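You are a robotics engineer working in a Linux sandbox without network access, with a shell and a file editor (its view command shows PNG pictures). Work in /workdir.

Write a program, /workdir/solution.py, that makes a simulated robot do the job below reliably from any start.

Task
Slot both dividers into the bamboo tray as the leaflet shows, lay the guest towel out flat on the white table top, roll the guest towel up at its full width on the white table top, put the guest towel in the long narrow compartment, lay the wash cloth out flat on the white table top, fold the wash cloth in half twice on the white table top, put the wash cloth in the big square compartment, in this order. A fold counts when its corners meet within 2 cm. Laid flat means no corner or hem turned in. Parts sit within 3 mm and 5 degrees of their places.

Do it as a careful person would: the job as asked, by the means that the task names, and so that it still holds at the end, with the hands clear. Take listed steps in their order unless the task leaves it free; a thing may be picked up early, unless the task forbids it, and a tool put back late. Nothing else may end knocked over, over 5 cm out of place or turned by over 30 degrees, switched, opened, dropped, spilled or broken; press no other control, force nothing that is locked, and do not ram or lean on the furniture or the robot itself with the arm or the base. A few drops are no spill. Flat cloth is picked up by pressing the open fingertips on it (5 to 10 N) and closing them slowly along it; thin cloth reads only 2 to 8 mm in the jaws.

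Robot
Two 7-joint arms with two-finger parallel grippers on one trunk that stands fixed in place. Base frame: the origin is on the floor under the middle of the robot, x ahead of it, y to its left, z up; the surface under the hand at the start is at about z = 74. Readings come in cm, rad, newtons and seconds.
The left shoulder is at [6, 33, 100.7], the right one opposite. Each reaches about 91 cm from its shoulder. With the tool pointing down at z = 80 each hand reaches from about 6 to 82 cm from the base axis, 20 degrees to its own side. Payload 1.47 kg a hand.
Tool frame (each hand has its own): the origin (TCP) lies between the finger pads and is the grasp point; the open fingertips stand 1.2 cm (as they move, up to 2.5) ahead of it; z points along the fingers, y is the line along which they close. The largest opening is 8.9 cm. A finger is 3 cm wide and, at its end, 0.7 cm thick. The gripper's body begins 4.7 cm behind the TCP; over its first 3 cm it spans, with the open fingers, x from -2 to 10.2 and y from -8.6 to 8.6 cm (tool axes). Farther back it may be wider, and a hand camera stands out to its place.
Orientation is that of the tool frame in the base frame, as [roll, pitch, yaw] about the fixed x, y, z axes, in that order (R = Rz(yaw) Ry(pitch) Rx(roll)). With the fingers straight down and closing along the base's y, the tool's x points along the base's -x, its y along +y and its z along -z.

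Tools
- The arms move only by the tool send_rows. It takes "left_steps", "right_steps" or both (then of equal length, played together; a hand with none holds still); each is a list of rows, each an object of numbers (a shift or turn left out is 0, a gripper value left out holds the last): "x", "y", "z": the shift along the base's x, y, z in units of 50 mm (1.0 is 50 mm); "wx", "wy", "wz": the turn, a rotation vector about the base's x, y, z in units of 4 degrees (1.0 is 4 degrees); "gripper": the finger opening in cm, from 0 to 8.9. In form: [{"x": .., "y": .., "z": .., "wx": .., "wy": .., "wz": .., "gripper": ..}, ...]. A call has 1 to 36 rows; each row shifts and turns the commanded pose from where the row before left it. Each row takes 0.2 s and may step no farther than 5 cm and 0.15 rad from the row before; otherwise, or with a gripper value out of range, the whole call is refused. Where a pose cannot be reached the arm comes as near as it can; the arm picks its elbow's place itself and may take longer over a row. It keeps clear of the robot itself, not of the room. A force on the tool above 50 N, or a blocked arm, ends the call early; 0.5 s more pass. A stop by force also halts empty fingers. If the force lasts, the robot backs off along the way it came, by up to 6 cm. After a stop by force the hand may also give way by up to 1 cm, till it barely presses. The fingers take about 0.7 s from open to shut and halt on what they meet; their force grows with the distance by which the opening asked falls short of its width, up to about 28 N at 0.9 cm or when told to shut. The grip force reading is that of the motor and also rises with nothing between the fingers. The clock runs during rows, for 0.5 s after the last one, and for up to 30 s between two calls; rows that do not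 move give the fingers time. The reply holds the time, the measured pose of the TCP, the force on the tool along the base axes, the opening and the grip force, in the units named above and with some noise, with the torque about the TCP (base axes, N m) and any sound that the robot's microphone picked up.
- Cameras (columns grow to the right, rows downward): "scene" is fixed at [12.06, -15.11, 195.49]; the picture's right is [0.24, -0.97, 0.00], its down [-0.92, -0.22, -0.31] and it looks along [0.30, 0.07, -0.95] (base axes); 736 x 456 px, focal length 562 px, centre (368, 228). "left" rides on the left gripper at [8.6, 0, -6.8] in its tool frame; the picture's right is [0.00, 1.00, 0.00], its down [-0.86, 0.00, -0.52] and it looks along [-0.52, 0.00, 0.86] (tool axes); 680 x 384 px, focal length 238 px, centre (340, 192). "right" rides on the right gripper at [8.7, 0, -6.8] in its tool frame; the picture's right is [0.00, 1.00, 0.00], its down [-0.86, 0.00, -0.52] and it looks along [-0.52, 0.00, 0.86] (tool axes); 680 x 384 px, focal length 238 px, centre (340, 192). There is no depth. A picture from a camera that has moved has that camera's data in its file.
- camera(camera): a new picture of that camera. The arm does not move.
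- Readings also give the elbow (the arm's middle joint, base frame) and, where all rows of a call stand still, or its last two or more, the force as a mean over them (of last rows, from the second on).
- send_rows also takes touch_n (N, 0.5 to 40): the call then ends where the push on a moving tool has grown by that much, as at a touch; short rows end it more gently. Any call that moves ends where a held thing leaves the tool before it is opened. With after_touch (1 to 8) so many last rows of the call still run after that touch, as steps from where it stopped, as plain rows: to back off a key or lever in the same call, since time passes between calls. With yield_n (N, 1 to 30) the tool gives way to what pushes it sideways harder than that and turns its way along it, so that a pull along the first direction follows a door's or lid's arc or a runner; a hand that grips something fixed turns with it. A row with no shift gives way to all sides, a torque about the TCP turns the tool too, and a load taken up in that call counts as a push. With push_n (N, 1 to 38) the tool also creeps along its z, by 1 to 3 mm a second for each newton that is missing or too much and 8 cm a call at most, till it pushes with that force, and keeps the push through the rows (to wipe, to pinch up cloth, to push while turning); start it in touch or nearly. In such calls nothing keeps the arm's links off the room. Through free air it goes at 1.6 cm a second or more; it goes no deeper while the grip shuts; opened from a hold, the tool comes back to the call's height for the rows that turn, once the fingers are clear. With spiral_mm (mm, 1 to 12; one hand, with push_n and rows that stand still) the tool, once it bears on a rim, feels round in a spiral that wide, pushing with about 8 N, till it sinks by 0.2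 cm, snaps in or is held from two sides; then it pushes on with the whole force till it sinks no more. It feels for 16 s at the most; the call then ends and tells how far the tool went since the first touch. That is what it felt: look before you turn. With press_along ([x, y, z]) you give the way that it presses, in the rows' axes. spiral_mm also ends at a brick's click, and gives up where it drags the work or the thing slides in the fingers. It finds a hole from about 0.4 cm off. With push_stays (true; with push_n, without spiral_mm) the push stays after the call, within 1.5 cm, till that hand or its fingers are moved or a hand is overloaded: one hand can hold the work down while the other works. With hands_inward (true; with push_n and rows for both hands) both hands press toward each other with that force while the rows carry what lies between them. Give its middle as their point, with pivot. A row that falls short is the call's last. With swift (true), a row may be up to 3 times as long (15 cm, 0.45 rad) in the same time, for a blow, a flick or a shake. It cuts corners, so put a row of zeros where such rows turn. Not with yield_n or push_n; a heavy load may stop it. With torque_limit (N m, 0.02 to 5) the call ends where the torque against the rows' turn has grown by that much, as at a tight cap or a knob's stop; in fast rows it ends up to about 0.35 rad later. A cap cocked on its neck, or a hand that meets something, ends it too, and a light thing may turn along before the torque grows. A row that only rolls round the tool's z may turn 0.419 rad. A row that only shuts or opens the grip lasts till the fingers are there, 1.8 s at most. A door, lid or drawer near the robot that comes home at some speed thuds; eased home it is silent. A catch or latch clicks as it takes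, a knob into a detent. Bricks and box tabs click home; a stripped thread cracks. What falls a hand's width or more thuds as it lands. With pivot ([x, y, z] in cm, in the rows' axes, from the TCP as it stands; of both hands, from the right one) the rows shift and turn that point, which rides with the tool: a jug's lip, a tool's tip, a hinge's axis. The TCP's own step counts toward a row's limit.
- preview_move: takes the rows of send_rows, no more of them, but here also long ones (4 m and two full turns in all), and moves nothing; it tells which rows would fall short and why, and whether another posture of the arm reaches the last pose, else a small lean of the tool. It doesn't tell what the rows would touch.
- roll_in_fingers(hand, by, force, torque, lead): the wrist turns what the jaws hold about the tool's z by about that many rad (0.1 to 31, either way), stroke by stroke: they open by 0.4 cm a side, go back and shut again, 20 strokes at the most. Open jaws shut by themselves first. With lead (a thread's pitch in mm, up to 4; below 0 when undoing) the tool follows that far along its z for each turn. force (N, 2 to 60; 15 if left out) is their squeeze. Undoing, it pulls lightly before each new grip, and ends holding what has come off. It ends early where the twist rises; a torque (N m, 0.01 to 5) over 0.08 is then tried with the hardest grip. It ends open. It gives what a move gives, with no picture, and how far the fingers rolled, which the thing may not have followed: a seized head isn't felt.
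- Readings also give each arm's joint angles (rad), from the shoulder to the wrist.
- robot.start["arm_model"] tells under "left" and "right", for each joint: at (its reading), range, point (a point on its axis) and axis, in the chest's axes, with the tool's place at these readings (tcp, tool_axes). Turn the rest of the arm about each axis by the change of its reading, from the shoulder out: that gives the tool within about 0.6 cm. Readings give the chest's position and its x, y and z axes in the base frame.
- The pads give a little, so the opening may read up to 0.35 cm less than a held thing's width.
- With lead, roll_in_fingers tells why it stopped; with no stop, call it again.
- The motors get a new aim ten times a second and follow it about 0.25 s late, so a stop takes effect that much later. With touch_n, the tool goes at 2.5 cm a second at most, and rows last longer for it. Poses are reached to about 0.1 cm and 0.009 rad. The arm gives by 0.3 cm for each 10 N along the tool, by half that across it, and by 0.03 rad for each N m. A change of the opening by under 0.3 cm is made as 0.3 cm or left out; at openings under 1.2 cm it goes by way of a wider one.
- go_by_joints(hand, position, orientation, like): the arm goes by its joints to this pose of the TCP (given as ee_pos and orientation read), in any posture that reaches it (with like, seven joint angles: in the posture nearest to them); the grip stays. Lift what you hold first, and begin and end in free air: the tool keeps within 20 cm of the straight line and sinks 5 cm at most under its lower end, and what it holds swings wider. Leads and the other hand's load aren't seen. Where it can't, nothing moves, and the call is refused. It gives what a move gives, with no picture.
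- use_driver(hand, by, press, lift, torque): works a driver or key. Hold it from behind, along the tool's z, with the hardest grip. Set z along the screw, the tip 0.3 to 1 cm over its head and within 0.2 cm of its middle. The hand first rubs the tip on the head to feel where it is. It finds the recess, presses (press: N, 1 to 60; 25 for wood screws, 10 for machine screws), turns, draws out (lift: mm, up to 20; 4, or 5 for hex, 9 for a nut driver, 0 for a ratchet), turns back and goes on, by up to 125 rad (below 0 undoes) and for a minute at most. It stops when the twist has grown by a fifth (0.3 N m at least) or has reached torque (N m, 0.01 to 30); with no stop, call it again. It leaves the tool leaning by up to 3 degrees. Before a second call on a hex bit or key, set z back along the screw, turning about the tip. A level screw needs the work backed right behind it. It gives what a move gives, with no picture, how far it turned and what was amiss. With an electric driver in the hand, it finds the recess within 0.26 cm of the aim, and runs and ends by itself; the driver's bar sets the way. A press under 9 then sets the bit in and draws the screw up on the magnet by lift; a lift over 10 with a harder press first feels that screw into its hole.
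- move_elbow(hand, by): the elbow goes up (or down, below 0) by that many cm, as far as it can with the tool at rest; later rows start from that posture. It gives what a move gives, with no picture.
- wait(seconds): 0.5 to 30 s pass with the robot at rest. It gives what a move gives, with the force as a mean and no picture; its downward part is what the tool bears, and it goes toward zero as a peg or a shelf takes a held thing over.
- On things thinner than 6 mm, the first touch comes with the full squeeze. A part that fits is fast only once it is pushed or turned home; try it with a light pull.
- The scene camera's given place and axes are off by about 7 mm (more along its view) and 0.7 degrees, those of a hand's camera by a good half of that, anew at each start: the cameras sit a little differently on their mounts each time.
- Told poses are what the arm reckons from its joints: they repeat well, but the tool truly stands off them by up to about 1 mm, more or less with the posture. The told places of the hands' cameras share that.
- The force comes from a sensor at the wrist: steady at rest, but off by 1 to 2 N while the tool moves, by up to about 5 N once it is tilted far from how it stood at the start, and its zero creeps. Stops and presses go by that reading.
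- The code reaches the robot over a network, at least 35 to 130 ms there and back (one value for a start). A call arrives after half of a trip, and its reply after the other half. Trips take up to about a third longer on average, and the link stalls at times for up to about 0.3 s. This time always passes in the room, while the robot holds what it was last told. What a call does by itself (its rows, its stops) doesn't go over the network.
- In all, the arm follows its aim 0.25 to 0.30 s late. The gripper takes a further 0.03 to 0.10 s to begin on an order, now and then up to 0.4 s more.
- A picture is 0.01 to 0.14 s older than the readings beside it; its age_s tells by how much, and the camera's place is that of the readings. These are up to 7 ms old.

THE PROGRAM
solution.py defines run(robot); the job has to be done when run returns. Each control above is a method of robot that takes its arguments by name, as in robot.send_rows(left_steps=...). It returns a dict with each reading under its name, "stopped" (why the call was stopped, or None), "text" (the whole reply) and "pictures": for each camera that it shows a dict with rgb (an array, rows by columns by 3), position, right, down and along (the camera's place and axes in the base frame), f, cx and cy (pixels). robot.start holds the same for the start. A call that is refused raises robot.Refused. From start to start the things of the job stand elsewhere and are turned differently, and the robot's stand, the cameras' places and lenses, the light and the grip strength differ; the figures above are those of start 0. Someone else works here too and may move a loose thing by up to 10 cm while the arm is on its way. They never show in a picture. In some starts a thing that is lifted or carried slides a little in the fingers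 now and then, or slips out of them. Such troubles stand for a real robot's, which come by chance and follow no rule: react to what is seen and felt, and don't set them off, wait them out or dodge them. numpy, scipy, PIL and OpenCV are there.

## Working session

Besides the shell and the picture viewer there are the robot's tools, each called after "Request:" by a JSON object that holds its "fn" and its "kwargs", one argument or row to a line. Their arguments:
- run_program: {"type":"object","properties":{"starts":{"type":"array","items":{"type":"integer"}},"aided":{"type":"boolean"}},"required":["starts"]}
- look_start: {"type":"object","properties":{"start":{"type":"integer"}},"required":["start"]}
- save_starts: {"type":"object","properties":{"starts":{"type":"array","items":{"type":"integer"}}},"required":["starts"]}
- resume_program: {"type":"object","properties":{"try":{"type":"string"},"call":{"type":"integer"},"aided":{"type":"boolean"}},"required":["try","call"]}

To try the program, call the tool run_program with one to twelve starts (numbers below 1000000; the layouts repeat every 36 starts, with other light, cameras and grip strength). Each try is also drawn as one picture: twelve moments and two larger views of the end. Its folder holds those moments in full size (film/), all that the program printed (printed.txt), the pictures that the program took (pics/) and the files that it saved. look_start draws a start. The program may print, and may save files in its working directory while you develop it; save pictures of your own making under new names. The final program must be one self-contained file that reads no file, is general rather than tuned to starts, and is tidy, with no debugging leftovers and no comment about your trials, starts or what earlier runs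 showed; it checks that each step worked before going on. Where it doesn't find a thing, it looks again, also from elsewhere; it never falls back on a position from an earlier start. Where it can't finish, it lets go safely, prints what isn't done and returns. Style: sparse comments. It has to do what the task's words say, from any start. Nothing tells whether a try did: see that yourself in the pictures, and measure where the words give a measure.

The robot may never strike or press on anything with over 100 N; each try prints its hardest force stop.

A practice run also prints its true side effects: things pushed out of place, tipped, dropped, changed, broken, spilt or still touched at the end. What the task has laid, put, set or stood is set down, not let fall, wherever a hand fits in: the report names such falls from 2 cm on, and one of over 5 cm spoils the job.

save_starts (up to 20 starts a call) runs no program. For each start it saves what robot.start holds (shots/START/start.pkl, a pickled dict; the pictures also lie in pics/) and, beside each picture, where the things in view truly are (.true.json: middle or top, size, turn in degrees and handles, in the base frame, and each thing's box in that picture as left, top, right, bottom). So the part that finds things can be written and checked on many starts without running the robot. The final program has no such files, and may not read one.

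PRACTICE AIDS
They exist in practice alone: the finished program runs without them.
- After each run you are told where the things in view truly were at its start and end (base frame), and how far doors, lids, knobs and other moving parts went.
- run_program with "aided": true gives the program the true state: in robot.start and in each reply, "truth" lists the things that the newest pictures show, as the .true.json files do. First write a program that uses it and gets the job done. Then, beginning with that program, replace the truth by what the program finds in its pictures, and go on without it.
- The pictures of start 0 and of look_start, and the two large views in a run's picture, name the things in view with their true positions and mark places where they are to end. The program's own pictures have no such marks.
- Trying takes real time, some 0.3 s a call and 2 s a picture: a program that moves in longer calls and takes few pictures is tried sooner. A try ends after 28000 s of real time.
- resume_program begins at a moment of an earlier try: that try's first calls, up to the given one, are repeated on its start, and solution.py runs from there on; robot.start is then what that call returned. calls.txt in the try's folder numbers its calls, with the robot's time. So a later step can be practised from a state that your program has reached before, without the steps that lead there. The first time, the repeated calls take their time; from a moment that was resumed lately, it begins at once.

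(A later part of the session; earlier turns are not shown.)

```bash
cd /workdir; cat src/sight.py
```

```text
from core import *

# ---------------------------------------------------------------- seeing

TABLE = 74.0
TRAY = vec(30.8, 34.2, 4.5)
WALL = 0.6
LONG = vec(32.8, 0.6, 5.0)
SHORT = vec(19.3, 0.6, 5.0)
CROSS = vec(-5.0, 3.8)  # where the dividers meet, in the tray's frame
PLAIN, HIDDEN, BAMBOO, WALNUT, GREEN, YELLOW = range(6)


def remount(pic, mount):
    """The picture's camera, shifted by mount[:3] and turned by mount[3:] in its own axes."""
    axes = np.array([pic["right"], pic["down"], pic["along"]], float).T
    new = axes @ turn(mount[3:])
    return {**pic, "position": np.array(pic["position"]) + axes @ mount[:3],
            "right": new[:, 0], "down": new[:, 1], "along": new[:, 2]}


def sample(image, px, border=0, nearest=False):
    px = np.asarray(px, np.float32)
    flat = px.reshape(-1, 1, 2) if px.ndim != 3 else px
    out = cv2.remap(image, flat[..., 0], flat[..., 1], cv2.INTER_NEAREST if nearest else cv2.INTER_LINEAR,
                    borderMode=cv2.BORDER_CONSTANT, borderValue=border)
    return out.reshape(px.shape[:-1] + image.shape[2:])


def colours(rgb):
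    """Per pixel: log red/green, log green/blue and log brightness."""
    f = np.log(cv2.GaussianBlur(rgb.astype(np.float32), (0, 0), 0.8) + 3)
    return np.stack([f[..., 0] - f[..., 1], f[..., 1] - f[..., 2], f[..., 1]], -1)


class Grid:
    """A patch of the table seen from above: rows along x, columns along y."""

    def __init__(self, low, high, step):
        self.low, self.step = np.asarray(low, float), step
        self.xy = np.stack(np.meshgrid(np.arange(low[0], high[0], step), np.arange(low[1], high[1], step),
                                       indexing="ij"), -1)

    def points(self, z):
        return np.dstack([self.xy, np.full(self.xy.shape[:2], z)])

    @classmethod
    def around(cls, xy, radius, step):
        return cls(xy[:2] - radius, xy[:2] + radius, step)

    def cell(self, xy):
        return ((np.asarray(xy) - self.low) / self.step)[..., ::-1]

    def disc(self, diameter):
        n = int(diameter / self.step) | 1
        return cv2.getStructuringElement(cv2.MORPH_ELLIPSE, (n, n))

    def opened(self, mask, diameter):
        return cv2.morphologyEx(mask.astype(np.uint8), cv2.MORPH_OPEN, self.disc(diameter)) > 0

    def closed(self, mask, diameter):
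        return cv2.morphologyEx(mask.astype(np.uint8), cv2.MORPH_CLOSE, self.disc(diameter)) > 0

    def area(self, mask):
        return float(mask.sum()) * self.step ** 2

    def pieces(self, mask, least):
        labels, count = ndimage.label(mask, np.ones((3, 3)))
        sizes = np.bincount(labels.ravel())[1:] * self.step ** 2
        return [labels == k + 1 for k in np.argsort(-sizes) if sizes[k] >= least]

    def rectangle(self, mask):
        """Middle, length, breadth and heading of the smallest rectangle round the mask."""
        c, (a, b), degrees = cv2.minAreaRect(self.xy[mask].astype(np.float32))
        return vec(*c), max(a, b), min(a, b), math.radians(degrees + (0 if a >= b else 90))


WHOLE = Grid((15, -100), (115, 85), 0.3)


def white_of(pic):
    spots = project(pic, Grid((45, -60), (90, 45), 1.5).points(TABLE))
    seen = sample(colours(pic["rgb"]), spots).reshape(-1, 3)
    return np.median(seen[seen[:, 2] > 4], 0)[:2]


class View:
    """A picture whose pixels are sorted by material."""

    def __init__(self, pic, white, mount):
        self.raw, self.pic = pic, remount(pic, mount)
        c = colours(pic["rgb"])
        a, b, self.light = c[..., 0] - white[0], c[..., 1] - white[1], c[..., 2]
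        self.tint = np.hypot(a, b)
        self.level = np.percentile(self.light[self.tint < 0.1], 80)
        rgb = cv2.GaussianBlur(pic["rgb"].astype(np.float32), (0, 0), 0.6)
        self.warmth = rgb[..., 0] - rgb[..., 2] * np.float32(math.exp(white.sum()))
        self.shade = -rgb[..., 1]
        kind = np.full(a.shape, PLAIN, np.uint8)
        kind[self.light < self.level - 1.0] = HIDDEN
        lit = c[..., 2] + np.maximum(a, 0) > self.level - 1.75
        kind[lit & (self.tint > 0.21) & (a > 0) & (b > 0)] = BAMBOO
        kind[lit & (a > 0.14) & (b > 0.04) & (b < np.maximum(2 * a - 0.19, 1.05 * a))] = WALNUT
        kind[lit & (b > 0.22) & (a < 0.39 * b)] = YELLOW
        kind[lit & (a < -0.1) & (b > -0.02) & (b < -1.5 * a)] = GREEN
        self.kind = kind

    def kinds(self, pts):
        return sample(self.kind, project(self.pic, pts), HIDDEN, nearest=True)

    def hide(self, box, margin):
        self.kind[silhouette(self.pic, box, margin)] = HIDDEN

    def upright(self, grid, kinds, heights):
        """Where these materials fill all these heights, as far as this view can tell."""
        return np.all([np.isin(self.kinds(grid.points(z)), kinds) for z in heights], 0)

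    def ripple(self, middle, along, half=1.1):
        """How much the brightness changes along a short line; None where it is out of sight."""
        line = middle + np.linspace(-half, half, 23)[:, None] * along
        if (self.kinds(line) == HIDDEN).mean() > 0.5:
            return None
        return float(np.abs(np.diff(sample(self.light, project(self.pic, line)))).sum())


class Box:
    SIGNS = np.array([[x, y, z] for x in (-1, 1) for y in (-1, 1) for z in (-1, 1)], float)

    def __init__(self, size, p, R):
        self.size, self.p, self.R = size, np.asarray(p, float), R

    @classmethod
    def standing(cls, size, xy, yaw, foot=TABLE):
        return cls(size, at(xy, foot + size[2] / 2), turn(UP * yaw))

    @property
    def yaw(self):
        return angle(self.R[:, 0])

    def point(self, local):
        return self.p + np.asarray(local, float) @ self.R.T

    def corners(self):
        return self.point(self.SIGNS * self.size / 2)

    def nudged(self, d):
        """Shifted by d[:3] and turned by d[3:] in its own axes."""
        return Box(self.size, self.point(d[:3]), self.R @ turn(d[3:]))

    def reversed(self):
        return self.nudged(vec(0, 0, 0, 0, 0, math.pi))


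def outline(view, box, span, kinds):
    """Points of the box's outline, where the picture has them, their normals, and how many were in sight."""
    local = Box.SIGNS * box.size / 2
    hull = cv2.convexHull(project(view.pic, box.corners()).astype(np.float32), returnPoints=False)[:, 0]
    inner = project(view.pic, box.p)
    points, normals = [], []
    for i, j in zip(hull, np.roll(hull, -1)):
        u, v = project(view.pic, box.point(local[[i, j]]))
        count = int(np.clip(norm(v - u) / 4, 5, 40))
        n = perp(unit(v - u))
        points += [local[i] + (local[j] - local[i]) * t for t in np.linspace(0, 1, count + 4)[2:-2]]
        normals += [n * np.sign(n @ (u - inner))] * count
    points, normals = np.array(points), np.array(normals)
    px = project(view.pic, box.point(points))
    t = np.arange(-span - 3, span + 3.01, 0.5)
    lines = px[:, None] + t[None, :, None] * normals[:, None]
    kind = sample(view.kind, lines, HIDDEN, nearest=True)
    mine, behind = np.isin(kind, kinds), (kind == PLAIN) | (kind == BAMBOO) & (BAMBOO not in kinds)
    on_wood = (kind[:, -6:] == BAMBOO).all(1, keepdims=True) & (BAMBOO not in kinds)
    behind &= (kind == BAMBOO) == on_wood
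    signal = np.where(on_wood, sample(view.shade, lines), sample(view.warmth, lines))
    fall = np.pad(signal[:, :-2] - signal[:, 2:], ((0, 0), (1, 1))).clip(0)
    edge = np.where(mine[:, 2:-10] & behind[:, 11:-1] & behind[:, 12:], fall[:, 6:-6], 0)
    best = (edge * np.exp(-0.5 * (t[6:-6] / span) ** 2)).argmax(1)
    row = np.arange(len(px))
    near = best[:, None] + 6 + np.arange(-4, 5)
    weight = fall[row[:, None], near] ** 2
    offset = (weight * t[near]).sum(1) / np.maximum(weight.sum(1), 1e-6)
    good = edge[row, best] > 3
    in_sight = (good | np.isin(kind[:, len(t) // 2 + np.array([-4, 6])], (PLAIN, BAMBOO, WALNUT)).all(1)).sum()
    return points[good], (px + offset[:, None] * normals)[good], normals[good], in_sight


def fit(box, views, kinds, freedom, spans=(8, 4, 2), mount=None):
    """Fit a box to its outline. `freedom` is how far it may be off in each of its own six axes.

    With `mount`, the camera's mount is fitted too. Returns the box, the share of the outline that agrees
    and the mount."""
    first, freedom = box, np.asarray(freedom, float)
    spread = np.r_[freedom, np.repeat([0.5, 0.008], 3) * (mount is not None)]
    free, state = spread > 0, np.zeros(12)

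    def misses(x, found):
        state[free] = x * spread[free]
        moved_box, out = first.nudged(state[:6]), []
        for view, (points, px, normals, _) in zip(views, found):
            pic = view.pic if mount is None else remount(view.raw, state[6:])
            out.append(((project(pic, moved_box.point(points)) - px) * normals).sum(1))
        return np.concatenate(out)

    if mount is not None:
        state[6:] = mount
    x = state[free] / spread[free]
    for span in spans:
        found = [outline(view, box, span, kinds) for view in views]
        if sum(len(f[0]) for f in found) < 8:
            return box, 0.0, mount
        for _ in range(4):
            error = misses(x, found)
            J = np.stack([misses(x + 1e-3 * e, found) - error for e in np.eye(len(x))], 1) * 1e3
            weight = 1 / (1 + (error / (0.25 * span)) ** 2)
            x = x - np.linalg.solve(J.T * weight @ J + np.eye(len(x)), J.T * weight @ error + x)
        error = misses(x, found)
        box = first.nudged(state[:6])
        if mount is not None:
            for view in views:
                view.pic = remount(view.raw, state[6:])
    close = max(1.0, 0.15 * views[0].pic["f"] / norm(box.p - views[0].pic["position"]))
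    return box, (np.abs(error) < close).sum() / max(sum(f[3] for f in found), 40), state[6:].copy()


WOOD = (BAMBOO, WALNUT)
SLIDING = vec(3, 3, 0, 0, 0, 0.2)


def table_edges(view):
    """The x of the table's near edge and the y of its left edge."""
    grid = Grid((15, -10), (85, 90), 0.25)
    light = sample(view.light, project(view.pic, grid.points(TABLE)), float(view.level))
    plain = view.kinds(grid.points(TABLE)) == PLAIN
    bright = np.where(plain, light > view.level - 0.33, np.nan)
    x, y = grid.xy[:, 0, 0], grid.xy[0, :, 1]

    def share(patch, axis):
        return np.nansum(patch, axis) / np.maximum(np.isfinite(patch).sum(axis), 1)

    near = x[(share(bright[:, y < 42], 1) < 0.5) & (x < 50)]
    left = y[(share(bright[x > 50], 0) < 0.5) & (y > 35)]
    return (near.max() if len(near) else None), (left.min() if len(left) else None)


def find_tray(view):
    mask = WHOLE.opened(WHOLE.closed(view.upright(WHOLE, WOOD, (TABLE + 0.5, TABLE + 4.3)), 1.5), 9)
    fits = []
    for piece in WHOLE.pieces(mask, 400):
        middle, _, _, yaw = WHOLE.rectangle(piece)
        for a in (yaw, yaw + math.pi / 2):
            fits.append(fit(Box.standing(TRAY, middle, a), [view], WOOD, vec(3, 3, 0.3, 0.01, 0.01, 0.2), (16, 8, 4))[:2])
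    box, share = max(fits, key=lambda f: f[1], default=(None, 0))
    return Box.standing(TRAY, box.p, box.yaw) if share > 0.45 else None


def right_way_tray(tray, views):
    """The tray or the tray turned end for end, whichever has its three slots where they belong."""
    x, y, _ = TRAY / 2 - WALL - 0.45
    slots = [(vec(CROSS[0], y, 2), 0), (vec(CROSS[0], -y, 2), 0), (vec(x, CROSS[1], 2), 1)]
    options = (tray, tray.reversed())
    seen = [[v.ripple(b.point(place), b.R[:, axis]) for b in options] for v in views for place, axis in slots]
    scores = np.mean([pair for pair in seen if None not in pair] or [[0, 0]], 0)
    return options[scores.argmax()] if scores.max() > 2 * scores.min() else None


def silhouette(pic, box, margin=0):
    mask = np.zeros(pic["rgb"].shape[:2], np.uint8)
    corners = Box(box.size + 2 * margin, box.p, box.R).corners()
    hull = cv2.convexHull(np.clip(project(pic, corners) * 8, -3e4, 3e4).astype(np.int32))
    return cv2.fillConvexPoly(mask, hull, 1, shift=3) > 0


def strips(view, length, grid, allowed):
    """Places and headings of dark wooden strips of about this length, the likeliest first."""
    mask = (view.kinds(grid.points(TABLE + 3)) == WALNUT) & allowed(grid.xy)
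    field = cv2.dilate(mask.astype(np.float32), np.ones((2, 2)))
    field += 0.08 * np.minimum(ndimage.distance_transform_edt(mask) * grid.step, 2.5).astype(np.float32)
    t = np.arange(-0.68 * length, 0.68 * length, grid.step)
    weights = np.clip((length / 2 - np.abs(t)) / (0.08 * length), -1, 1)
    half, angles, scores = len(t) // 2 + 1, np.radians(np.arange(0, 180, 2)), []
    for a in angles:
        kernel = np.zeros((2 * half + 1,) * 2, np.float32)
        np.add.at(kernel, tuple(np.round(half + t * heading(a)[:, None] / grid.step).astype(int)), weights)
        scores.append(cv2.filter2D(field, -1, kernel / weights.clip(0).sum(), borderType=cv2.BORDER_CONSTANT))
    best, which, found = np.max(scores, 0), np.argmax(scores, 0), []
    while best.max() > 0.6 and len(found) < 3:
        cell = np.unravel_index(best.argmax(), best.shape)
        found.append((grid.xy[cell], angles[which[cell]]))
        best[np.linalg.norm(grid.xy - grid.xy[cell], axis=-1) < 8] = 0
    return found


def fit_divider(views, size, middle, yaw):
    """A divider in any attitude, from a strip in the first view and its looks in the others."""
    gains = [np.where(v.kind == WALNUT, 1, np.where(v.kind == HIDDEN, 0, -1)).astype(np.int8) for v in views]
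    spot = project(views[0].pic, at(middle, TABLE + 3))
    guesses = []
    for roll in np.radians(np.arange(-75, 91, 15)):
        for pitch in (-0.24, -0.12, 0, 0.12, 0.24):
            R = turn(UP * yaw) @ turn(vec(0, pitch, 0)) @ turn(vec(roll, 0, 0))
            lowest = TABLE + np.abs(R[2]) @ size / 2
            for z in np.arange(lowest, TABLE + 8.5, 0.7):
                box = Box(size, on_plane(views[0].pic, spot, z), R)
                guesses.append((sum(int(g[silhouette(v.pic, box)].sum()) for v, g in zip(views, gains)), box))
    guesses.sort(key=lambda g: -g[0])
    fits = [fit(box, views, (WALNUT,), vec(2, 1, 1, 0.2, 0.1, 0.1), (8, 5, 3, 2))[:2] for _, box in guesses[:6]]
    box, share = max(fits, key=lambda f: f[1])
    if share < 0.35:
        return None
    if box.R[2, 2] > 0.985 and abs(box.R[2, 0]) < 0.035:
        box = Box(size, box.p, turn(UP * box.yaw))
        box = fit(box, views[:1], (WALNUT,), vec(1, 0.3, 0.05, 0, 0, 0.02), (3, 2))[0]
    return box


def right_way_long(box, views, known=None):
    """The long divider with its ribs on its -y face and toward +x. `known` is where +x pointed last."""
    if known is not None and box.R[:, 0] @ known < 0:
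        box = box.reversed()
    standing = abs(box.R[2, 2]) > 0.5
    if standing and known is not None:
        return box
    others = [box.reversed()] if standing else [box.nudged(vec(0, 0, 0, math.pi, 0, 0))]
    if not standing and known is None:
        others += [box.reversed(), others[0].reversed()]
    options = [box] + others
    facing = [max((b.p - v.pic["position"]) @ b.R[:, 1] for v in views) for b in options]
    scores = [np.mean([v.ripple(b.point(vec(CROSS[1], -0.85, 1.2)), b.R[:, 0]) or 0 for v in views])
              * (standing or f > 0) for b, f in zip(options, facing)]
    return options[np.argmax(scores) if max(scores) > 0.6 else np.argmin(facing)]
```

```bash
cd /workdir; cat dev/x_pad.py; echo ------; cat dev/clothlog.py; echo -----; cat dev/drv_full.py; echo ----; cat dev/midchk.py; echo; cat dev/build.py; ls runs | tail -20
```

```text
from clothlog import *
K=[0]
H='right'
def measure(c,tag):
    b=c.b; K[0]+=1
    v=b.look_down(H,c.place,27,0.9); t=T(c); sh=Shape.of(v,c.kind,TABLE+1.6); c.view=v; c.shape=sh; c.place=sh.middle
    tr=sh.track(LEFTWARD); k=np.array(t['own_corners'])[c.order]; nl,nr,fl,fr=k
    stack=np.array([fr,nr,nl,fl]); loc=tr.local(stack[:,:2]); loc[:,1]+=tr.breadth/2
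    mx=distance.pdist(k[:,:2]).max()
    log('M',K[0],tag,'max %.1f'%mx,'s',loc[:,0].round(1),'t',loc[:,1].round(1),'z',(stack[:,2]-74).round(1),'%.1fx%.1f %.0fd'%(tr.length,tr.breadth,math.degrees(angle(tr.u))-90),t['top_z'])
    pickle.dump(dict(top=v.raw,true=t,stack=stack,white=b.white[H],mount=b.mount[H],tag=tag,max=mx,base=TABLE,place=c.place),open(f'k{K[0]:02d}.pkl','wb'))
    return sh,tr,stack,mx
def shot(c,tag,suffix='x'):
    c.b.send({H:[{}]}); im=c.b.picture(H)['rgb'][84:384,170:510].copy(); cv2.putText(im,f'{K[0]+1} {tag} {c.b.width(H):.2f}',(4,18),0,.65,(255,0,0),2); Image.fromarray(im).save(f'k{K[0]+1:02d}{suffix}.png')
def lay(c,sh,track,s,side,bite,tag):
    b=c.b; w=b.width(H)
    c.stroke(track,{H:(s,side)},[(0,3,0,0),(4,9,0,0),(4,16,0,0)],8); shot(c,tag)
    tr=Track(sh.middle+np.clip(c.spot-sh.middle,-4,4),track.u); k=bite-4.5
    over=lambda s,z,g=0.:c.reaching(H,at(tr.point(s+k,side),TABLE+z),c.yaws[H],grip=g,way=tr.v)
    b.go({H:[over(8,16),over(8,13-k),over(6,10.5-k),over(1,6.5),over(-1.5,3.8),over(-2.3,2.0)]},8)
    b.go({H:[over(-2.5,2.0,1.8),over(-3.6,2.2,3.4),over(-4.6,2.6,5),over(-4.6,2.6,5),over(-4.8,9,5)]},4); c.place=tr.origin; log('EDGE w',w)
def edge(c,sh,tr,tag,side,bite,tilt):
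    s=c.scoop(sh,tr,{H:side},bite,tilt); lay(c,sh,tr,s,side,bite,tag)
def gather(c,sh,tr,tag,side,bite,top,most=.45):
    b=c.b; hold=sh.ends(tr,side)[0]+bite; spots={H:(hold,side)}; grip=bite+1.5
    def jaws(g,dz=0):
        gap=max(g,1.0); lean=min(math.asin(min(top/(gap+.7),1)),most)
        low=max(0.7*math.sin(lean),top-gap*math.sin(lean) if lean==most else 0)
        return (-gap/2*math.cos(lean),low+gap/2*math.sin(lean)+dz,lean,g)
    c.yaws=c.outward(tr,spots); s,z,lean,g=jaws(grip)
    b.travel({H:c.reaching(H,at(tr.point(hold+s,side),TABLE+6),c.yaws[H],tr.u*lean,grip,tr.v,.5)},88)
    c.stroke(tr,spots,[jaws(grip,2),jaws(grip),jaws(grip)],6); f=b.force(H)
    c.stroke(tr,spots,[jaws(g) for g in np.linspace(grip,0,11)[1:]]+[jaws(0)]*2,12); log('GATHER',f,b.force(H))
    lay(c,sh,tr,hold,side,bite,tag)
def ridge(c,sh,tr,tag,way,off,grip,path,push=8,spread=0.0,side=0.0):
    b=c.b; u=unit(tr.u*way[0]+tr.v*way[1]); mid=tr.point(tr.length/2); line=Track(mid,u); spots={H:(off,side)}
    yaws={H:b.yaw(H,mid,angle(line.v),math.pi)}
    c.pinch({H:Pinch(line.point(off,side),u)},yaws,grip,6,push=push); w=b.width(H); z=c.tip(H)[2]-TABLE
    c.stroke(line,spots,[(0,3,0,0),(0,9,0,0),(0,14,0,0)],8); shot(c,tag)
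    to=Track(mid+np.clip(c.spot-mid,-4,4),u)
    over=lambda s,z,g=0.:c.reaching(H,at(to.point(s+off,side),TABLE+z),c.yaws[H],grip=g,way=line.v)
    b.go({H:[over(path[0][0],14)]+[over(s,h if h else z+.3) for s,h in path]},8)
    d=u*spread/35
    b.send({H:[{"gripper":float(g),"x":float(d[0]),"y":float(d[1])} for g in np.linspace(w,grip,8)[1:]]+[{}]},push_n=3)
    b.go({H:moved(b.pose(H),dz=6)},10); c.place=to.origin; log('EDGE w',w,'z',round(z,2))
P2=[(2,7),(-1,3.5),(1,0)]
VAR={'U2':lambda *a:ridge(*a,(1,0),-1.5,8.0,P2,spread=-1),
     'U4':lambda *a:ridge(*a,(-1,0),-1.5,8.0,P2,spread=-1),
     'V2':lambda *a:ridge(*a,(0,1),-1.5,8.0,P2,spread=-1,side=.7),
     'V4':lambda *a:ridge(*a,(0,-1),-1.5,8.0,P2,spread=-1,side=-.7)}
def experiment(robot,names,**kw):
    b=Bench(robot); t=Towel(b); c=WashCloth(b)
    for k,v in kw.items(): setattr(c,k,v)
    b.survey(); b.find_lane(); t.park(); i=0
    for n in range(5):
        sh=c.flatten(t,n>0)
        try:
            sh=c.first_fold(sh)
            if not sh: continue
            c.second_fold(sh); c.spot=c.place+vec(2,2)
            sh,tr,stack,mx=measure(c,'fold')
            while mx<3.2:
                if b.now['t']>CAP[0]: raise Failed('cap')
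                v=names[i%len(names)]; i+=1; VAR[v](c,sh,tr,v); sh,tr,stack,mx=measure(c,v)
        except (Slipped,Blocked) as e: log('EXC',str(e)[:60]); c.set_down()
------
from hooks import *
from wash import *
import cloth, os
from PIL import Image
START=int(os.getcwd().split('start')[-1]) if 'start' in os.getcwd() else 0
def T(c): return truth().get(c.name)
N=[0]
def label(c,xy):
    t=c.true
    if not t: return '?'
    d=[norm(vec(*k[:2])-xy) for k in t['own_corners']]; i=int(np.argmin(d))
    return f'{i}@{d[i]:.1f}' if d[i]<4 else '-'
def draw(c,shape,extra=None):
    m=shape.middle; g=Grid(m-27,m+27,0.18)
    im=sample(c.view.pic['rgb'],project(c.view.pic,g.points(LYING))); im=np.clip(im*(200/np.percentile(im,85)),0,255).astype(np.uint8)[::-1,::-1].copy()
    def uv(p): q=g.cell(p[:2]); return (int(im.shape[1]-q[0]),int(im.shape[0]-q[1]))
    for k in shape.corners: cv2.circle(im,uv(k.xy),int(2+5*k.quality),(0,0,255),1)
    if c.true:
        for i,k in enumerate(c.true['own_corners']): cv2.putText(im,str(i),uv(vec(*k)),0,.5,(255,0,0),1); cv2.circle(im,uv(vec(*k)),2,(255,0,0),-1)
    for h,p in (extra or {}).items(): cv2.line(im,uv(p.xy-p.across*3),uv(p.xy+p.across*3),(255,0,255) if h=='left' else (0,255,255),2)
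    cv2.putText(im,f'{N[0]} c{c.at_call} a{shape.area/c.size[0]/c.size[1]:.2f} o{c.true and c.true.get("lies_open")}',(3,14),0,.5,(0,0,0),2)
    Image.fromarray(im).save(f'v{N[0]:02d}{c.name[0]}.png')
_look=Cloth.look
def look(c,*a,**k):
    s=_look(c,*a,**k); c.true=T(c); c.shape=s; N[0]+=1; c.at_call=CALLS[0]; draw(c,s)
    pickle.dump(dict(pic=c.view.pic,true=c.true,white=c.b.white,kind=c.kind,front=c.b.front,lane=c.b.lane,mount=c.b.mount,near=c.b.near,left=c.b.left,tray=c.b.tray),open(f'v{N[0]:02d}.pkl','wb'))
    t=s.track(AHEAD)
    log('look',N[0],c.name[0],f'a{s.area/c.size.prod():.2f}',c.true and c.true.get('lies_open'),f'o{t.origin.round(1)} {math.degrees(angle(t.u)):.0f}d {t.length:.1f}x{t.breadth:.1f} gap{max(s.gaps(t)):.1f}',c.true and c.true.get('top_z')); return s
Cloth.look=look
_pinch=Cloth.pinch
def pinch(c,p,y,*a,**k):
    draw(c,c.shape,p); r=_pinch(c,p,y,*a,**k); log('pinch',[(label(c,p[h].corner.xy) if p[h].corner else h[0],c.b.width(h),round(norm(c.b.pose(h)[4:6]),2)) for h in p]); return r
Cloth.pinch=pinch
W=lambda c,*a:(fmt(a),[c.b.width(h) for h in HANDS])
trace(Cloth,'pull_taut',W); trace(Cloth,'lay',W); trace(Bench,'find_lane',lambda b:fmt((b.near,b.left,b.front,b.lane)))
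_holding=Cloth.holding
def holding(c,*h): r=_holding(c,*h); c.widths=[c.b.width(k) for k in h]; return r
Cloth.holding=holding
M=[0]
def profile(c,track,tag='',s=3.0):
    """side view of the roll's left end"""
    b=c.b; end=track.point(s,track.breadth/2); yaw=angle(track.v)
    b.rest('right')
    b.travel({'left':pose(at(end+track.v*5,85),yaw,-track.v*.3)},92); b.go({'left':pose(at(end+track.v*4.7,80.5),yaw,-track.v*.45)})
    pic=b.picture('left'); M[0]+=1; k=16
    S,Z=np.meshgrid(np.arange(-9,15,1/k),np.arange(82,73,-1/k)); P=np.dstack([end[0]+S*track.u[0],end[1]+S*track.u[1],Z])
    im=sample(pic['rgb'],project(pic,P)); im=np.clip(im*(215/np.percentile(im,90)),0,255).astype(np.uint8)
    for x in range(0,24): cv2.line(im,(x*k,9*k-(10 if x%5==1 else 4)),(x*k,9*k),(255,0,0),1)
    cv2.putText(im,f'{M[0]} {tag}',(5,16),0,.5,(0,0,255),2); Image.fromarray(im).save(f'p{M[0]:02d}.png')
    b.go({'left':pose(at(end+track.v*5,88),yaw,-track.v*.3)})
def prepared(robot,lane=None):
    resume(robot); b=Bench(robot); RIG[0]=b
    from dv import truth0
    t=truth0(START); tb=t['white table top']['top']; b.near,b.left=tb[0]-35.2,tb[1]+70.3
    b.tray=Box.standing(TRAY,t['bamboo tray']['centre'],math.radians(t['bamboo tray']['yaw']))
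    for h in HANDS:
        if b.now[h+'_grasp_force']>8: b.grip[h]=0.0
    if lane is not None: b.front,b.lane=max(b.near+3.5,37),lane
    return b
def calibrated(b,run):
    import glob
    for f in sorted(glob.glob(f'/workdir/runs/{run}/v*.pkl')):
        d=pickle.load(open(f,'rb'))
        if np.abs(d['pic']['right']-pickle.load(open(f,'rb'))['pic']['right']).max()==0 and 'mount' in d: b.mount,b.white,b.front,b.lane,b.near,b.left,b.tray=d['mount'],d['white'],d['front'],d['lane'],d['near'],d['left'],d['tray']; return

def meet(c):
    if not T(c): return log("corners unseen")
    k=np.array(T(c)['own_corners']); d=[round(norm((k[i]-k[j])[:2]),1) for i in range(4) for j in range(i)]
    log('corners',k.tolist(),sorted(d),T(c)['top_z'])
def snap(b,hand='right'):
    M[0]+=1; Image.fromarray(b.picture(hand)['rgb']).save(f'p{M[0]:02d}.png')
trace(WashCloth,'lay_edge',lambda c,*a:c.widths)
CLOSE=[False]
def order_of(c):
    k=np.array(T(c)['own_corners']); i=np.argsort(k[:,0]); return sorted(i[:2],key=lambda j:-k[j,1])+sorted(i[2:],key=lambda j:-k[j,1])
_f1=WashCloth.first_fold
def first_fold(c,sh):
    c.order=order_of(c) if T(c) else None; r=_f1(c,sh); s=Shape.of(c.view,c.kind,TABLE+.7); t=s.track(AHEAD); e=''
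    if T(c) and c.order:
        nl,nr,fl,fr=np.array(T(c)['own_corners'])[c.order]; e=f'{(nl-fl)[:2].round(1)} {(nr-fr)[:2].round(1)}'
    log('FOLD1',r is not None,f'{t.length:.1f}x{t.breadth:.1f} gap{max(s.gaps(t)):.1f}',e); return r
WashCloth.first_fold=first_fold
_ti=WashCloth.tidy
def tidy(c,base):
    c.measures=None; r=_ti(c,base); e=''; M[0]+=1; st=None
    s=Shape.of(c.view,c.kind,base+1.6)
    if T(c) and c.order and s:
        nl,nr,fl,fr=np.array(T(c)['own_corners'])[c.order]; st=np.array([fr,nr,nl,fl]); loc=s.track(LEFTWARD).local(st[:,:2]); loc-=loc.min(0)
        e='max %.1f s%s t%s'%(distance.pdist(loc).max(),loc[:,0].round(1),loc[:,1].round(1))
    log('TIDY' if base==TABLE else 'TRAY',r is not None,None if c.measures is None else c.measures.round(1),e)
    pickle.dump(dict(top=c.view.raw,white=c.b.white['right'],mount=c.b.mount['right'],stack=st,base=base,place=c.place),open(f'm{M[0]:02d}.pkl','wb'))
    g=Grid.around(c.place,13,.1); im=sample(c.view.pic['rgb'],project(c.view.pic,g.points(base+1.6)))[::-1,::-1].copy()
    cv2.putText(im,f'{M[0]} {r is not None} {e[:8]}',(3,16),0,.6,(0,0,255),2); Image.fromarray(im).save(f'm{M[0]:02d}.png')
    return r
WashCloth.tidy=tidy
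_in=Cloth.in_tray
def in_tray(c,*a):
    r=_in(c,*a); log('in_tray',c.name,r,T(c) and T(c)['top_z']); Image.fromarray(c.view.pic['rgb']).save(f't{CALLS[0]:03d}.png'); pickle.dump(dict(pic=c.view.pic,true=T(c),white=c.b.white['right'],tray=c.b.tray),open(f't{CALLS[0]:03d}.pkl','wb'))
    return r
Cloth.in_tray=in_tray
for n in ('flatten','set_down','retrieve','park','slide'): trace(Cloth,n)
trace(Cloth,'shake_out',lambda c,s,l:f'layered={l} {c.widths}')
for k in (Towel,WashCloth): trace(k,'stow'); trace(k,'shape_up')
trace(Towel,'wrap_tail',lambda c,*a:c.widths); trace(Towel,'flip',lambda c,*a:c.widths)
trace(Bench,'refind_tray')
_ch=Cloth.check_hold
def check_hold(c,*h):
    if not c.holding(*h): log('LOST',c.name,h,c.widths)
    _ch(c,*h)
Cloth.check_hold=check_hold
trace(Towel,'tuck_tail')
PROFILE=[24]
_pr=Towel.progress
def progress(c,lo,hi):
    try: s,t=_pr(c,lo,hi)
    except Slipped: log('BADROLL',lo,round(hi,1)); t=c.shape.track(AHEAD); PROFILE[0] and profile(c,t,'BAD',t.length/2); raise
    if PROFILE[0] and t.length<PROFILE[0]: profile(c,t,f'{t.length:.1f} c{CALLS[0]}',3)
    return s,t
Towel.progress=progress
CAP=[1500]
_l2=Cloth.look
def look2(c):
    if c.b.now['t']>CAP[0]: raise Failed('time cap')
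    return _l2(c)
Cloth.look=look2
-----
import sys; sys.path[:0]=['/workdir/dev']
from clothlog import *
import main
for n in ('locate','pick_standing','pick_lying','slot','seated','drag','run'): trace(Slotter,n)
for n in ('survey','finish'): trace(Bench,n)
def run(robot):
    main.run(robot); log('END')
----
import sys,glob,re,json,pickle; sys.path[:0]=['/workdir/dev','/workdir/src']
from dv import grid
from wash import *
from PIL import Image
ims=[]
for spec in sys.argv[1:]:
    d='/workdir/runs/'+spec
    L=open(d+'/log.txt').read().split('\n')
    cams=[int(l.split()[0]) for l in open(d+'/calls.txt') if 'camera' in l]
    pics=sorted(glob.glob(d+'/pics/*.png')); pics=[p for p in pics if not p.split('/')[-1].startswith('000')]
    for l in L:
        m=re.search(r'look (\d+) w',l)
        if m: n=int(m[1])
        m=re.match(r'\[(\d+) .*FOLD1 (\S+) \S+ \S+ (.*)',l)
        if m:
            i=cams.index(int(m[1]))-1
            pic={k:np.array(v) if isinstance(v,list) else v for k,v in json.load(open(pics[i][:-3]+'json')).items()}; pic['rgb']=np.array(Image.open(pics[i]).convert('RGB'))
            a=pickle.load(open(d+f'/v{n-1:02d}.pkl','rb')); z=pickle.load(open(d+f'/v{n:02d}.pkl','rb'))
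            shape=Shape.of(View(a['pic'],a['white']['right'],np.zeros(6)),YELLOW); track=shape.track(AHEAD)
            draw=max(track.length-track.s_at(max(a['near']+17.5,51)),.5)
            v=View(pic,a['white']['right'],a['mount']['right']); g=Grid.around(track.point(track.length-draw),24,.15)
            seen=Shape.of(v,YELLOW,LYING,g); ends={t:seen.ends(track,t)[1] for t in (10.5,-10.5)}; across=Track(track.origin,track.v)
            shift=seen.ends(across,2.5-ends[-10.5])[0]-shape.ends(across,-2.5)[0]
            k0=np.array(a['true']['own_corners']); far=sorted(np.argsort(k0[:,0])[2:],key=lambda j:-k0[j,1]); k1=np.array(z['true']['own_corners'])
            tf=track.local(k1[far,:2])
            print(spec,'draw %.1f'%draw,'ends err',np.round([ends[10.5]-tf[0,0]-.3,ends[-10.5]-tf[1,0]-.3],1),'shift %.1f true %.1f'%(shift,tf[:,1].mean()),m[3])
            im=sample(v.pic['rgb'],project(v.pic,g.points(LYING))).copy(); cv2.polylines(im,[g.cell(seen.ring).astype(np.int32)],True,(255,0,0),1)
            for p in k1[far]: cv2.circle(im,tuple(g.cell(p[:2]).astype(int).tolist()),3,(0,0,255),-1)
            ims.append(im[::-1,::-1].copy())
grid(ims,4,320)

import re,sys
out=[]
for n in ('core','sight','bench','wood','cloth','towel','wash','main'):
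    s=open(f'/workdir/src/{n}.py').read()
    s=re.sub(r'^from \w+ import \*\n+','',s,flags=re.M)
    out.append(s.strip('\n'))
head='"""Slots the dividers into the bamboo tray, rolls the guest towel, folds the wash cloth and stows both."""\n'
open(sys.argv[1] if len(sys.argv)>1 else '/workdir/solution.py','w').write(head+'\n\n\n'.join(out)+'\n')
063_start12
063_start14
063_start15
063_start2
063_start4
063_start5
063_start6
063_start8
064_start17
064_start18
064_start20
064_start21
064_start22
064_start23
064_start24
064_start25
064_start26
064_start27
064_start29
064_start30
```

```bash
cd /workdir; cat src/wood.py; cat dev/sm.py; cat dev/lg.sh; cat dev/hooks.py
```

```text
from bench import *

# ---------------------------------------------------------------- dividers

FLOOR = TABLE + WALL
RIM = TABLE + TRAY[2]
BITE = 2.3  # from the TCP to the middle of a divider held by its faces


def seat(tray, size):
    """Where a divider belongs. The short one's x points at the tray's wall."""
    if size is LONG:
        return Box.standing(size, tray.point(vec(CROSS[0], 0, 0)), tray.yaw + math.pi / 2, FLOOR)
    middle = (CROSS[0] + LONG[1] / 2 + TRAY[0] / 2 - WALL) / 2
    return Box.standing(size, tray.point(vec(middle, CROSS[1], 0)), tray.yaw, FLOOR)


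def axes(x, z):
    return np.array([x, np.cross(z, x), z]).T


class Slotter:
    """Takes a divider with the right hand and slots it into the tray."""

    def __init__(self, bench, size, name):
        self.b, self.size, self.name = bench, size, name
        self.held = None  # the divider in the tool's frame
        self.pointing = None  # where its +x pointed when it was last held

    # -- finding and taking

    def allowed(self, xy):
        return (xy[..., 0] < self.b.near + 44) | (xy[..., 1] > self.b.left - 89)

    def only_mine(self, view):
        if self.size is SHORT:
            view.hide(seat(self.b.tray, LONG), 0.9)
        return view

    def locate(self):
        b = self.b
        for view in b.overviews("right"):
            if not b.track_tray(view):
                b.refind_tray()
            for middle, yaw in strips(self.only_mine(view), self.size[0], Grid((20, -90), (105, 45), 0.4), self.allowed):
                across = b.yaw("right", middle, yaw + math.pi / 2, math.pi)
                top = self.only_mine(b.look("right", eye_pose(at(middle - heading(across) * 3, 106), across + 0.15)))
                for middle, yaw in strips(top, self.size[0], Grid.around(middle, 26, 0.25), self.allowed)[:1]:
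                    side = b.look("right", eye_pose(at(middle - heading(across) * 14, 99), across, 0.45))
                    views = [top, self.only_mine(side)]
                    box = fit_divider(views, self.size, middle, yaw)
                    if box:
                        return right_way_long(box, views, self.pointing) if self.size is LONG else box
        raise Failed(f"the {self.name} was not found")

    def hand_pose(self, hand, p, R, grip):
        yaw, lean = split(R)
        return pose(p, self.b.yaw(hand, p, yaw), lean, grip)

    def grasp_pose(self, box):
        """Over the divider's middle, leaning only as far as the reach demands."""
        b = self.b
        goal = seat(b.tray, self.size)
        turns = [wrap(goal.yaw - box.yaw)] + [wrap(goal.yaw - box.yaw + math.pi)] * (self.size is SHORT)
        options = []
        for sign in (1, -1):
            yaw = b.yaw("right", box.p, angle(sign * box.R[:, 0]))
            for by in turns:
                end = b.yaw("right", goal.p, yaw + by)
                options.append((max(abs(yaw - b.bearing("right", box.p)), abs(end - b.bearing("right", goal.p))), sign))
        x, up = min(options)[1] * box.R[:, 0], box.R[:, 2] * np.sign(box.R[2, 2])
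        away = box.R[:, 1] * np.sign(box.R[:, 1] @ (box.p - b.arms["right"].shoulder))
        for lean in np.arange(0, 0.85, 0.02):
            z = away * math.sin(lean) - up * math.cos(lean)
            P = self.hand_pose("right", box.p + up - z * (BITE - 1), axes(x, z), 3.2 + 1.5 * lean)
            if b.slack("right", P) > 0.5:
                return P
        raise Failed(f"the {self.name} is out of reach")

    def shows(self, view, box, y, z):
        """The share of a line along the box that looks like a divider."""
        line = np.linspace(-1, 1, 40)[:, None] * vec(self.size[0] / 2 - 1.5, 0, 0) + vec(0, y, z)
        kinds = view.kinds(box.point(line))
        return (kinds == WALNUT).sum() / max((kinds != HIDDEN).sum(), 8)

    def pick_standing(self, box):
        b = self.b
        P = self.grasp_pose(box)
        view = self.only_mine(b.look("right", backed(P, 10, OPEN)))
        if max(self.shows(view, box, y, 2.4 * np.sign(box.R[2, 2])) for y in np.linspace(-0.8, 0.8, 9)) < 0.8:
            return False
        b.go({"right": backed(P, 5)})
        b.settle({"right": backed(P, 5)})
        if not b.move({"right": P}, 5, touch_n=5):
            b.send({"right": [{"gripper": g} for g in (2.0, 1.2, 0.0, 0.0)]})
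            if 0.2 < b.width("right") < 0.9:
                self.take_hold(box)
                P = b.pose("right")
                b.go({"right": backed(P, 3)}, 5)
                b.go({"right": b.within_reach("right", backed(P, 10), 0.3)}, 15)
                return True
        b.go({"right": [moved(b.pose("right"), grip=P[6]), backed(P, 10)]}, 10)
        return False

    def take_hold(self, box):
        """The jaws turn the divider into their own plane."""
        p, R = self.b.tool("right")
        sign = np.sign(box.R[:, 0] @ R[:, 0])
        self.held = Box(self.size, vec((box.p - p) @ R[:, 0], 0, BITE), np.diag([sign, -sign, -1]))

    def drag(self, box, by):
        """Slide a lying divider with a fingertip."""
        b = self.b
        away = unit((box.p - b.arms["right"].shoulder)[:2])
        for lean in np.arange(0, 0.9, 0.05):
            z = down(0, away * lean)[:, 2]
            P = pose(box.p + UP * 1.5 - z * tip_reach(0), b.bearing("right", box.p), away * lean, 0)
            if b.slack("right", P) > 1.5:
                break
        b.travel({"right": P}, 88)
        b.move({"right": moved(P, dz=-2)}, 3, touch_n=3)
        b.move({"right": moved(b.pose("right"), *by)}, 4, push_n=5)
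        b.go({"right": b.within_reach("right", moved(b.pose("right"), dz=8))})

    def gripping(self, hand, box, grip, opening):
        """The pose of a hand that has `grip`, its place and axes in the divider's frame."""
        return self.hand_pose(hand, box.point(grip[0]), box.R @ grip[1], opening)

    def pick_lying(self, box):
        """Take a fallen divider by its edges, and have it passed back by its faces."""
        b = self.b
        face = vec(0, np.sign(box.R[2, 1]), 0)
        edges = min(((face * (tip_reach(5) - 0.3), axes(vec(s, 0, 0), -face)) for s in (1, -1)),
                    key=lambda g: b.twist("right", self.gripping("right", box, g, 0)))
        P = self.gripping("right", box, edges, 6.6)
        if b.slack("right", P) < 1:
            self.drag(box, unit((b.arms["right"].shoulder - box.p)[:2]) * (3 - b.slack("right", P)))
            return False
        b.travel({"right": backed(P, 5)}, 90)
        b.settle({"right": backed(P, 5)})
        touched = b.move({"right": backed(P, -0.9)}, 3, touch_n=3)
        if (b.pose("right") - P)[2] > 0.3:
            b.go({"right": backed(P, 6)})
            aside = unit(box.R[:2, 2])
            inside = norm((box.p - b.tray.p)[:2]) < 17
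            self.drag(box, aside * 2.5 * np.sign(aside @ ((b.tray.p if inside else P[:3] * vec(0, 1, 1)) - box.p)[:2]))
            return False
        P = backed(b.pose("right"), 0.45 if touched else 0.7)
        b.go({"right": P}, 5)
        b.send({"right": [{"gripper": g} for g in (5.8, 5.2, 4.6, 3.5, 3.5)]})
        if abs(b.width("right") - self.size[2]) > 0.5:
            b.go({"right": [P, backed(P, 8)]}, 10)
            return False
        self.held = Box(self.size, -edges[0] @ edges[1], edges[1].T)
        b.go({"right": b.within_reach("right", moved(b.pose("right"), dz=12))}, 10)
        self.turn_up(face, edges)
        return True

    def turn_up(self, face, edges):
        b = self.b
        x = edges[1][:, 0]
        foot = (vec(0, 0, -BITE) - x * 7.5, axes(-x, UP))
        head = (vec(0, 0, BITE), axes(x, -UP))
        z, y = unit(vec(0, -1, -1)), unit(vec(0, -1, 1)) * face[1]
        first = Box(self.size, vec(48, 0, 92), axes(np.cross(y, z), z))
        second = Box(self.size, first.p, turn(vec(-math.pi / 4, 0, 0)) @ first.R)
        b.travel({"right": self.gripping("right", first, edges, 3.5),
                  "left": backed(self.gripping("left", first, foot, 3.5), 9)}, 94, 18)
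        for giver, taker, box, grip in (("right", "left", first, foot), ("left", "right", second, head)):
            if taker == "right":
                b.go({"left": self.gripping("left", box, foot, 0), "right": backed(self.gripping("right", box, head, 3.5), 9)}, 15)
            b.move({taker: self.gripping(taker, box, grip, 3.5)}, 6, touch_n=8)
            b.send({taker: [{"gripper": g} for g in (2.0, 1.2, 0.0, 0.0)]})
            self.check_hold(taker)
            P = moved(b.pose(giver), grip=b.width(giver) + 2.5)
            b.go({giver: [P, P, P, backed(P, 9)]}, 12)
        self.held = Box(self.size, -head[0] @ head[1], head[1].T)
        P = b.pose("right")
        b.go({"left": b.rest_pose("left"), "right": pose(moved(P, dy=-12)[:3], P[3], grip=0)}, 18)

    # -- carrying and slotting

    def in_hand(self):
        p, R = self.b.tool("right")
        return Box(self.size, p + R @ self.held.p, R @ self.held.R)

    def hand_for(self, box):
        R = box.R @ self.held.R.T
        return self.hand_pose("right", box.p - R @ self.held.p, R, 0)

    def over_seat(self, height):
        P = self.hand_for(seat(self.b.tray, self.size))
        return moved(P, dz=height - P[2])

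    def carry(self):
        b = self.b
        if self.size is SHORT:
            twists = []
            for self.held in (self.held.reversed(), self.held):
                twists.append((b.twist("right", self.over_seat(90)), self.held))
            self.held = min(twists, key=lambda t: t[0])[1]
        here = b.pose("right")
        clear = pose(vec(min(here[0], b.near + 22), here[1], 89), here[3], grip=0)
        b.go({"right": [clear, self.over_seat(89)]}, 18)

    def check_hold(self, hand="right"):
        if self.b.width(hand) < 0.2:
            raise Slipped(self.name)

    def aim(self):
        """See where the tray is now and how the divider sits in the jaws."""
        b = self.b
        for _ in range(3):
            view = b.look("right", self.over_seat(91), 88)
            self.check_hold()
            if b.track_tray(view):
                box = fit(self.in_hand(), [view], (WALNUT,), vec(0, 0.2, 0, 0, 0, 0.01), (12, 6, 3, 2))[0]
                p, R = b.tool("right")
                self.held = Box(self.size, (box.p - p) @ R, R.T @ box.R)
                return
            b.refind_tray()
        raise Failed("the tray was lost from sight")

    def square_up(self):
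        """Press the divider's lower edge on the tray's rim: that levels it and tells how deep it is held."""
        b = self.b
        goal = seat(b.tray, self.size)
        x, y, _ = TRAY / 2 - WALL / 2
        walls = [vec(-x, 0, 0), vec(x, 0, 0)] if self.size is LONG else [vec(5.9, y, 0), vec(5.9, -y, 0)]
        poses = [self.hand_for(Box.standing(self.size, b.tray.point(w), goal.yaw, RIM)) for w in walls]
        P = max(poses, key=lambda Q: min(b.slack("right", Q), 4))
        b.go({"right": [moved(P, dz=6), moved(P, dz=3.5)]}, 18)
        b.settle({"right": moved(P, dz=3.5)})
        if b.move({"right": moved(P, dz=-1.2)}, 1.8, touch_n=11):
            self.held.p[2] += b.pose("right")[2] - P[2]
        b.go({"right": moved(b.pose("right"), dz=4.5)}, 12)

    def slot(self, inset, aside):
        """Dip one end into its slot, feel it up to the slot's back, level the divider and push it home."""
        b = self.b
        goal = seat(b.tray, self.size)
        end = -1 if self.size is SHORT else np.sign(self.held.R[0, 0])
        top, dip = (FLOOR + LONG[2] if self.size is SHORT else RIM), 0.9
        corner = vec(end * self.size[0] / 2, 0, -self.size[2] / 2)

        def stage(z, tilt):
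            R = goal.R @ turn(vec(0, end * tilt, 0))
            spot = at(goal.point(corner - vec(end * inset, aside, 0)), z)
            return self.hand_for(Box(self.size, spot - R @ corner, R))

        b.go({"right": [moved(stage(top + 1, 0.055), dz=2.5), stage(top + 1, 0.055)]}, 15)
        b.settle({"right": stage(top + 1, 0.055)})
        torque = b.feel("right")[1]

        def caught():
            return abs((b.feel("right")[1] - torque) @ goal.R[:, 1]) > 0.22

        if b.move({"right": stage(top - dip, 0.055)}, 2, touch_n=4) or caught():
            return False
        force = b.force("right")
        while inset > -1.5:
            inset -= 0.1
            b.move({"right": stage(top - dip, 0.055)}, 2)
            if (force - b.force("right")) @ goal.R[:, 0] * end > 0.8:
                inset += 0.12
                break
        if b.move({"right": [stage(top - dip, 0.055), stage(RIM - dip, 0)]}, 1.5, touch_n=4) or caught():
            return False
        b.move({"right": stage(FLOOR - 1, 0)}, 3, touch_n=12)
        return b.pose("right")[2] < stage(FLOOR, 0)[2] + 1.2

    def insert(self):
        b = self.b
        for inset, aside in ((0.4, 0), (0.2, 0), (0.7, 0), (0.4, 0.1), (0.4, -0.1), (1.2, 0), (-0.3, 0), (1.8, 0), (2.5, 0)):
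            self.aim()
            self.square_up()
            done = self.slot(inset, aside)
            self.check_hold()
            P = b.pose("right")
            if done:
                b.go({"right": [moved(P, grip=1.5), moved(P, grip=3), moved(P, grip=3), moved(P, dz=6, grip=3)]}, 12)
                return
            b.go({"right": moved(P, dz=6)}, 6)
        raise Failed(f"the {self.name} does not go into its slots")

    def seated(self):
        """Press on its top to feel that it is right down, and look."""
        b = self.b
        goal = seat(b.tray, self.size)
        P = pose(at(goal.p, FLOOR + self.size[2] + tip_reach(0)), b.pose("right")[3], grip=0)
        b.go({"right": [moved(P, dz=4), moved(P, dz=4), moved(P, dz=1.5)]}, 10)
        b.move({"right": moved(P, dz=-1)}, 2, touch_n=12)
        if abs(b.pose("right")[2] - P[2]) > 0.35:
            return False
        across = b.yaw("right", goal.p, goal.yaw + math.pi / 2, math.pi)
        view = b.look("right", eye_pose(at(goal.p[:2] - heading(across) * 12, 106), across, 0.2))
        if not b.track_tray(view):
            b.refind_tray()
            return self.seated()
        goal = seat(b.tray, self.size)
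        behind = np.sign((goal.p - view.pic["position"]) @ goal.R[:, 1])
        return max(self.shows(view, goal, 0, z) for z in (1.9, 2.2, 2.5)) > 0.8 and self.shows(view, goal, behind, 2.5) < 0.5

    def run(self):
        b = self.b
        for _ in range(8):
            try:
                box = self.locate()
                if self.pick_standing(box) if abs(box.R[2, 2]) > 0.6 else self.pick_lying(box):
                    self.carry()
                    self.insert()
                    if self.seated():
                        return
            except (Slipped, Blocked):
                if self.held:
                    self.pointing = self.in_hand().R[:, 0]
                b.finish()
            self.held = None
        raise Failed(f"the {self.name} is not in its slots")
import sys,re,glob
run=sys.argv[1]; starts=sys.argv[2:] or sorted((d.split('start')[-1] for d in glob.glob(f'/workdir/runs/{run}_start*')),key=int)
for s in starts:
    out=[]
    for l in open(f'/workdir/runs/{run}_start{s}/log.txt'):
        m=re.match(r'\[(\d+) (\d+)s\] (\S+) ?(.*)',l)
        if not m: continue
        c,t,k,r=m.groups()
        if k=='look':
            p=r.split(); sz=re.search(r'([\d.]+)x([\d.]+)',r)
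            out.append(f'{p[0]}{p[1]}{p[2][1:].lstrip("0")}' if not out or out[-1] not in ('F','A','B','[flat','fold') else f'{p[0]}:{sz[1]}x{sz[2]}')
        elif k=='slot': out.append('s' if 'True' in r else 'f')
        elif k=='seated' and 'False' in r: out.append('UNSEATED')
        elif k=='lay': out.append('T' if 'True' in r else 'W')
        elif k=='find_lane': out.append('lane'+r.split('None')[-1].replace(' ','').replace('.00',''))
        elif k=='flatten': out.append(f'@{t}s'); out.append('[flat')
        elif k=='slide': out.append('sl')
        elif k=='shake_out': out.append('SHtop' if 'layered=True' in r else 'SH')
        elif k=='flip': out.append('F')
        elif k=='wrap_tail': out.append('A')
        elif k=='tuck_tail': out.append('B')
        elif k=='fold': out.append('fold')
        elif k=='folded': out.append(('ok' if 'True' in r else 'NO')+'('+r.split()[1]+' '+r.split()[2]+')')
        elif k=='corners' : 
            d=re.findall(r'\[([\d., ]+)\]',r); out.append('d'+d[-1].replace(' ','') if d else 'd?')
        elif k=='stow': out.append('stow:'+r.split()[1]+f'@{t}s')
        elif k=='in_tray': out.append('in'+re.sub(r'^\D+ \D+? ','',r).replace(' ',','))
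        elif k=='STOP': out.append('!r' if 'out of reach' in r else '!BLOCK')
        elif k in ('LOST','BADROLL','set_down','retrieve','park','SLIPPED','SOUND','refind_tray'): out.append(k)
    print(f'== {s}:',' '.join(out))
#!/bin/bash
# lg.sh RUN pattern starts...
r=$1; p=$2; shift; shift
for s in "$@"; do echo "== $s"; egrep "$p" /workdir/runs/${r}_start$s/log.txt | sed 's/  */ /g; s/stopped in row//; s/the force on the tool changed by as much as was asked; the commanded pose now [a-z]*/TOUCH/; s/the commanded pose is now the measured one//; s/array//g; s/\[ /[/g; s/ \]/]/g; s/ -> None//' | cut -c1-${W:-200}; done
import sys; sys.path[:0]=['/workdir/src','/workdir/dev']
import numpy as np, math, pickle, time, functools, traceback
import core
from core import *
np.set_printoptions(precision=2,suppress=True,linewidth=200)
LOG=open('log.txt','a',buffering=1)
RIG=[None]
def log(*a):
    t=RIG[0].now.get('t',0) if RIG[0] else 0
    print(f'[{CALLS[0]} {t:.0f}s]',*a,file=LOG)
CALLS=[0]
def truth(rig=None): return {t['name']:t for t in (rig or RIG[0]).now.get('truth',[])}
_take=Rig.take
def take(self,r):
    RIG[0]=self; CALLS[0]+=1
    r=_take(self,r)
    for k in r:
        if 'sound' in k or 'heard' in k: log('SOUND',k,r[k])
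    return r
Rig.take=take
_send=Rig.send
def send(self,rows,**o):
    try: r=_send(self,rows,**o)
    except Slipped as e: log('SLIPPED',str(e)[:50],*[(self.pose(h)[:3],self.width(h)) for h in rows]); raise
    if r and not ("touch_n" in o and "as much as was asked" in r): log("STOP",o,r[:110],*[(self.pose(h)[:3],self.force(h)) for h in rows])
    return r
Rig.send=send
def fmt(v):
    if hasattr(v,'yaw') and hasattr(v,'size'): return f'Box({v.p},{math.degrees(v.yaw):.1f})'
    if isinstance(v,(float,np.floating)): return f'{v:.2f}'
    if isinstance(v,(tuple,list)): return '('+', '.join(fmt(x) for x in v[:8])+')'
    s=str(v); return type(v).__name__ if ' object at ' in s or len(s)>150 else s
def trace(owner,name,after=None):
    f=getattr(owner,name)
    @functools.wraps(f)
    def g(*a,**k):
        r=f(*a,**k); log(name,'->',fmt(r),after(*a,**k) if after else ''); return r
    setattr(owner,name,g)
def resume(robot):
    if 'arm_model' not in robot.start or 'left_ee_pos' not in robot.start:
        s=robot.wait(seconds=0.5); s['arm_model']=pickle.load(open('/workdir/shots/0/start.pkl','rb'))['arm_model']; robot.start=s
```

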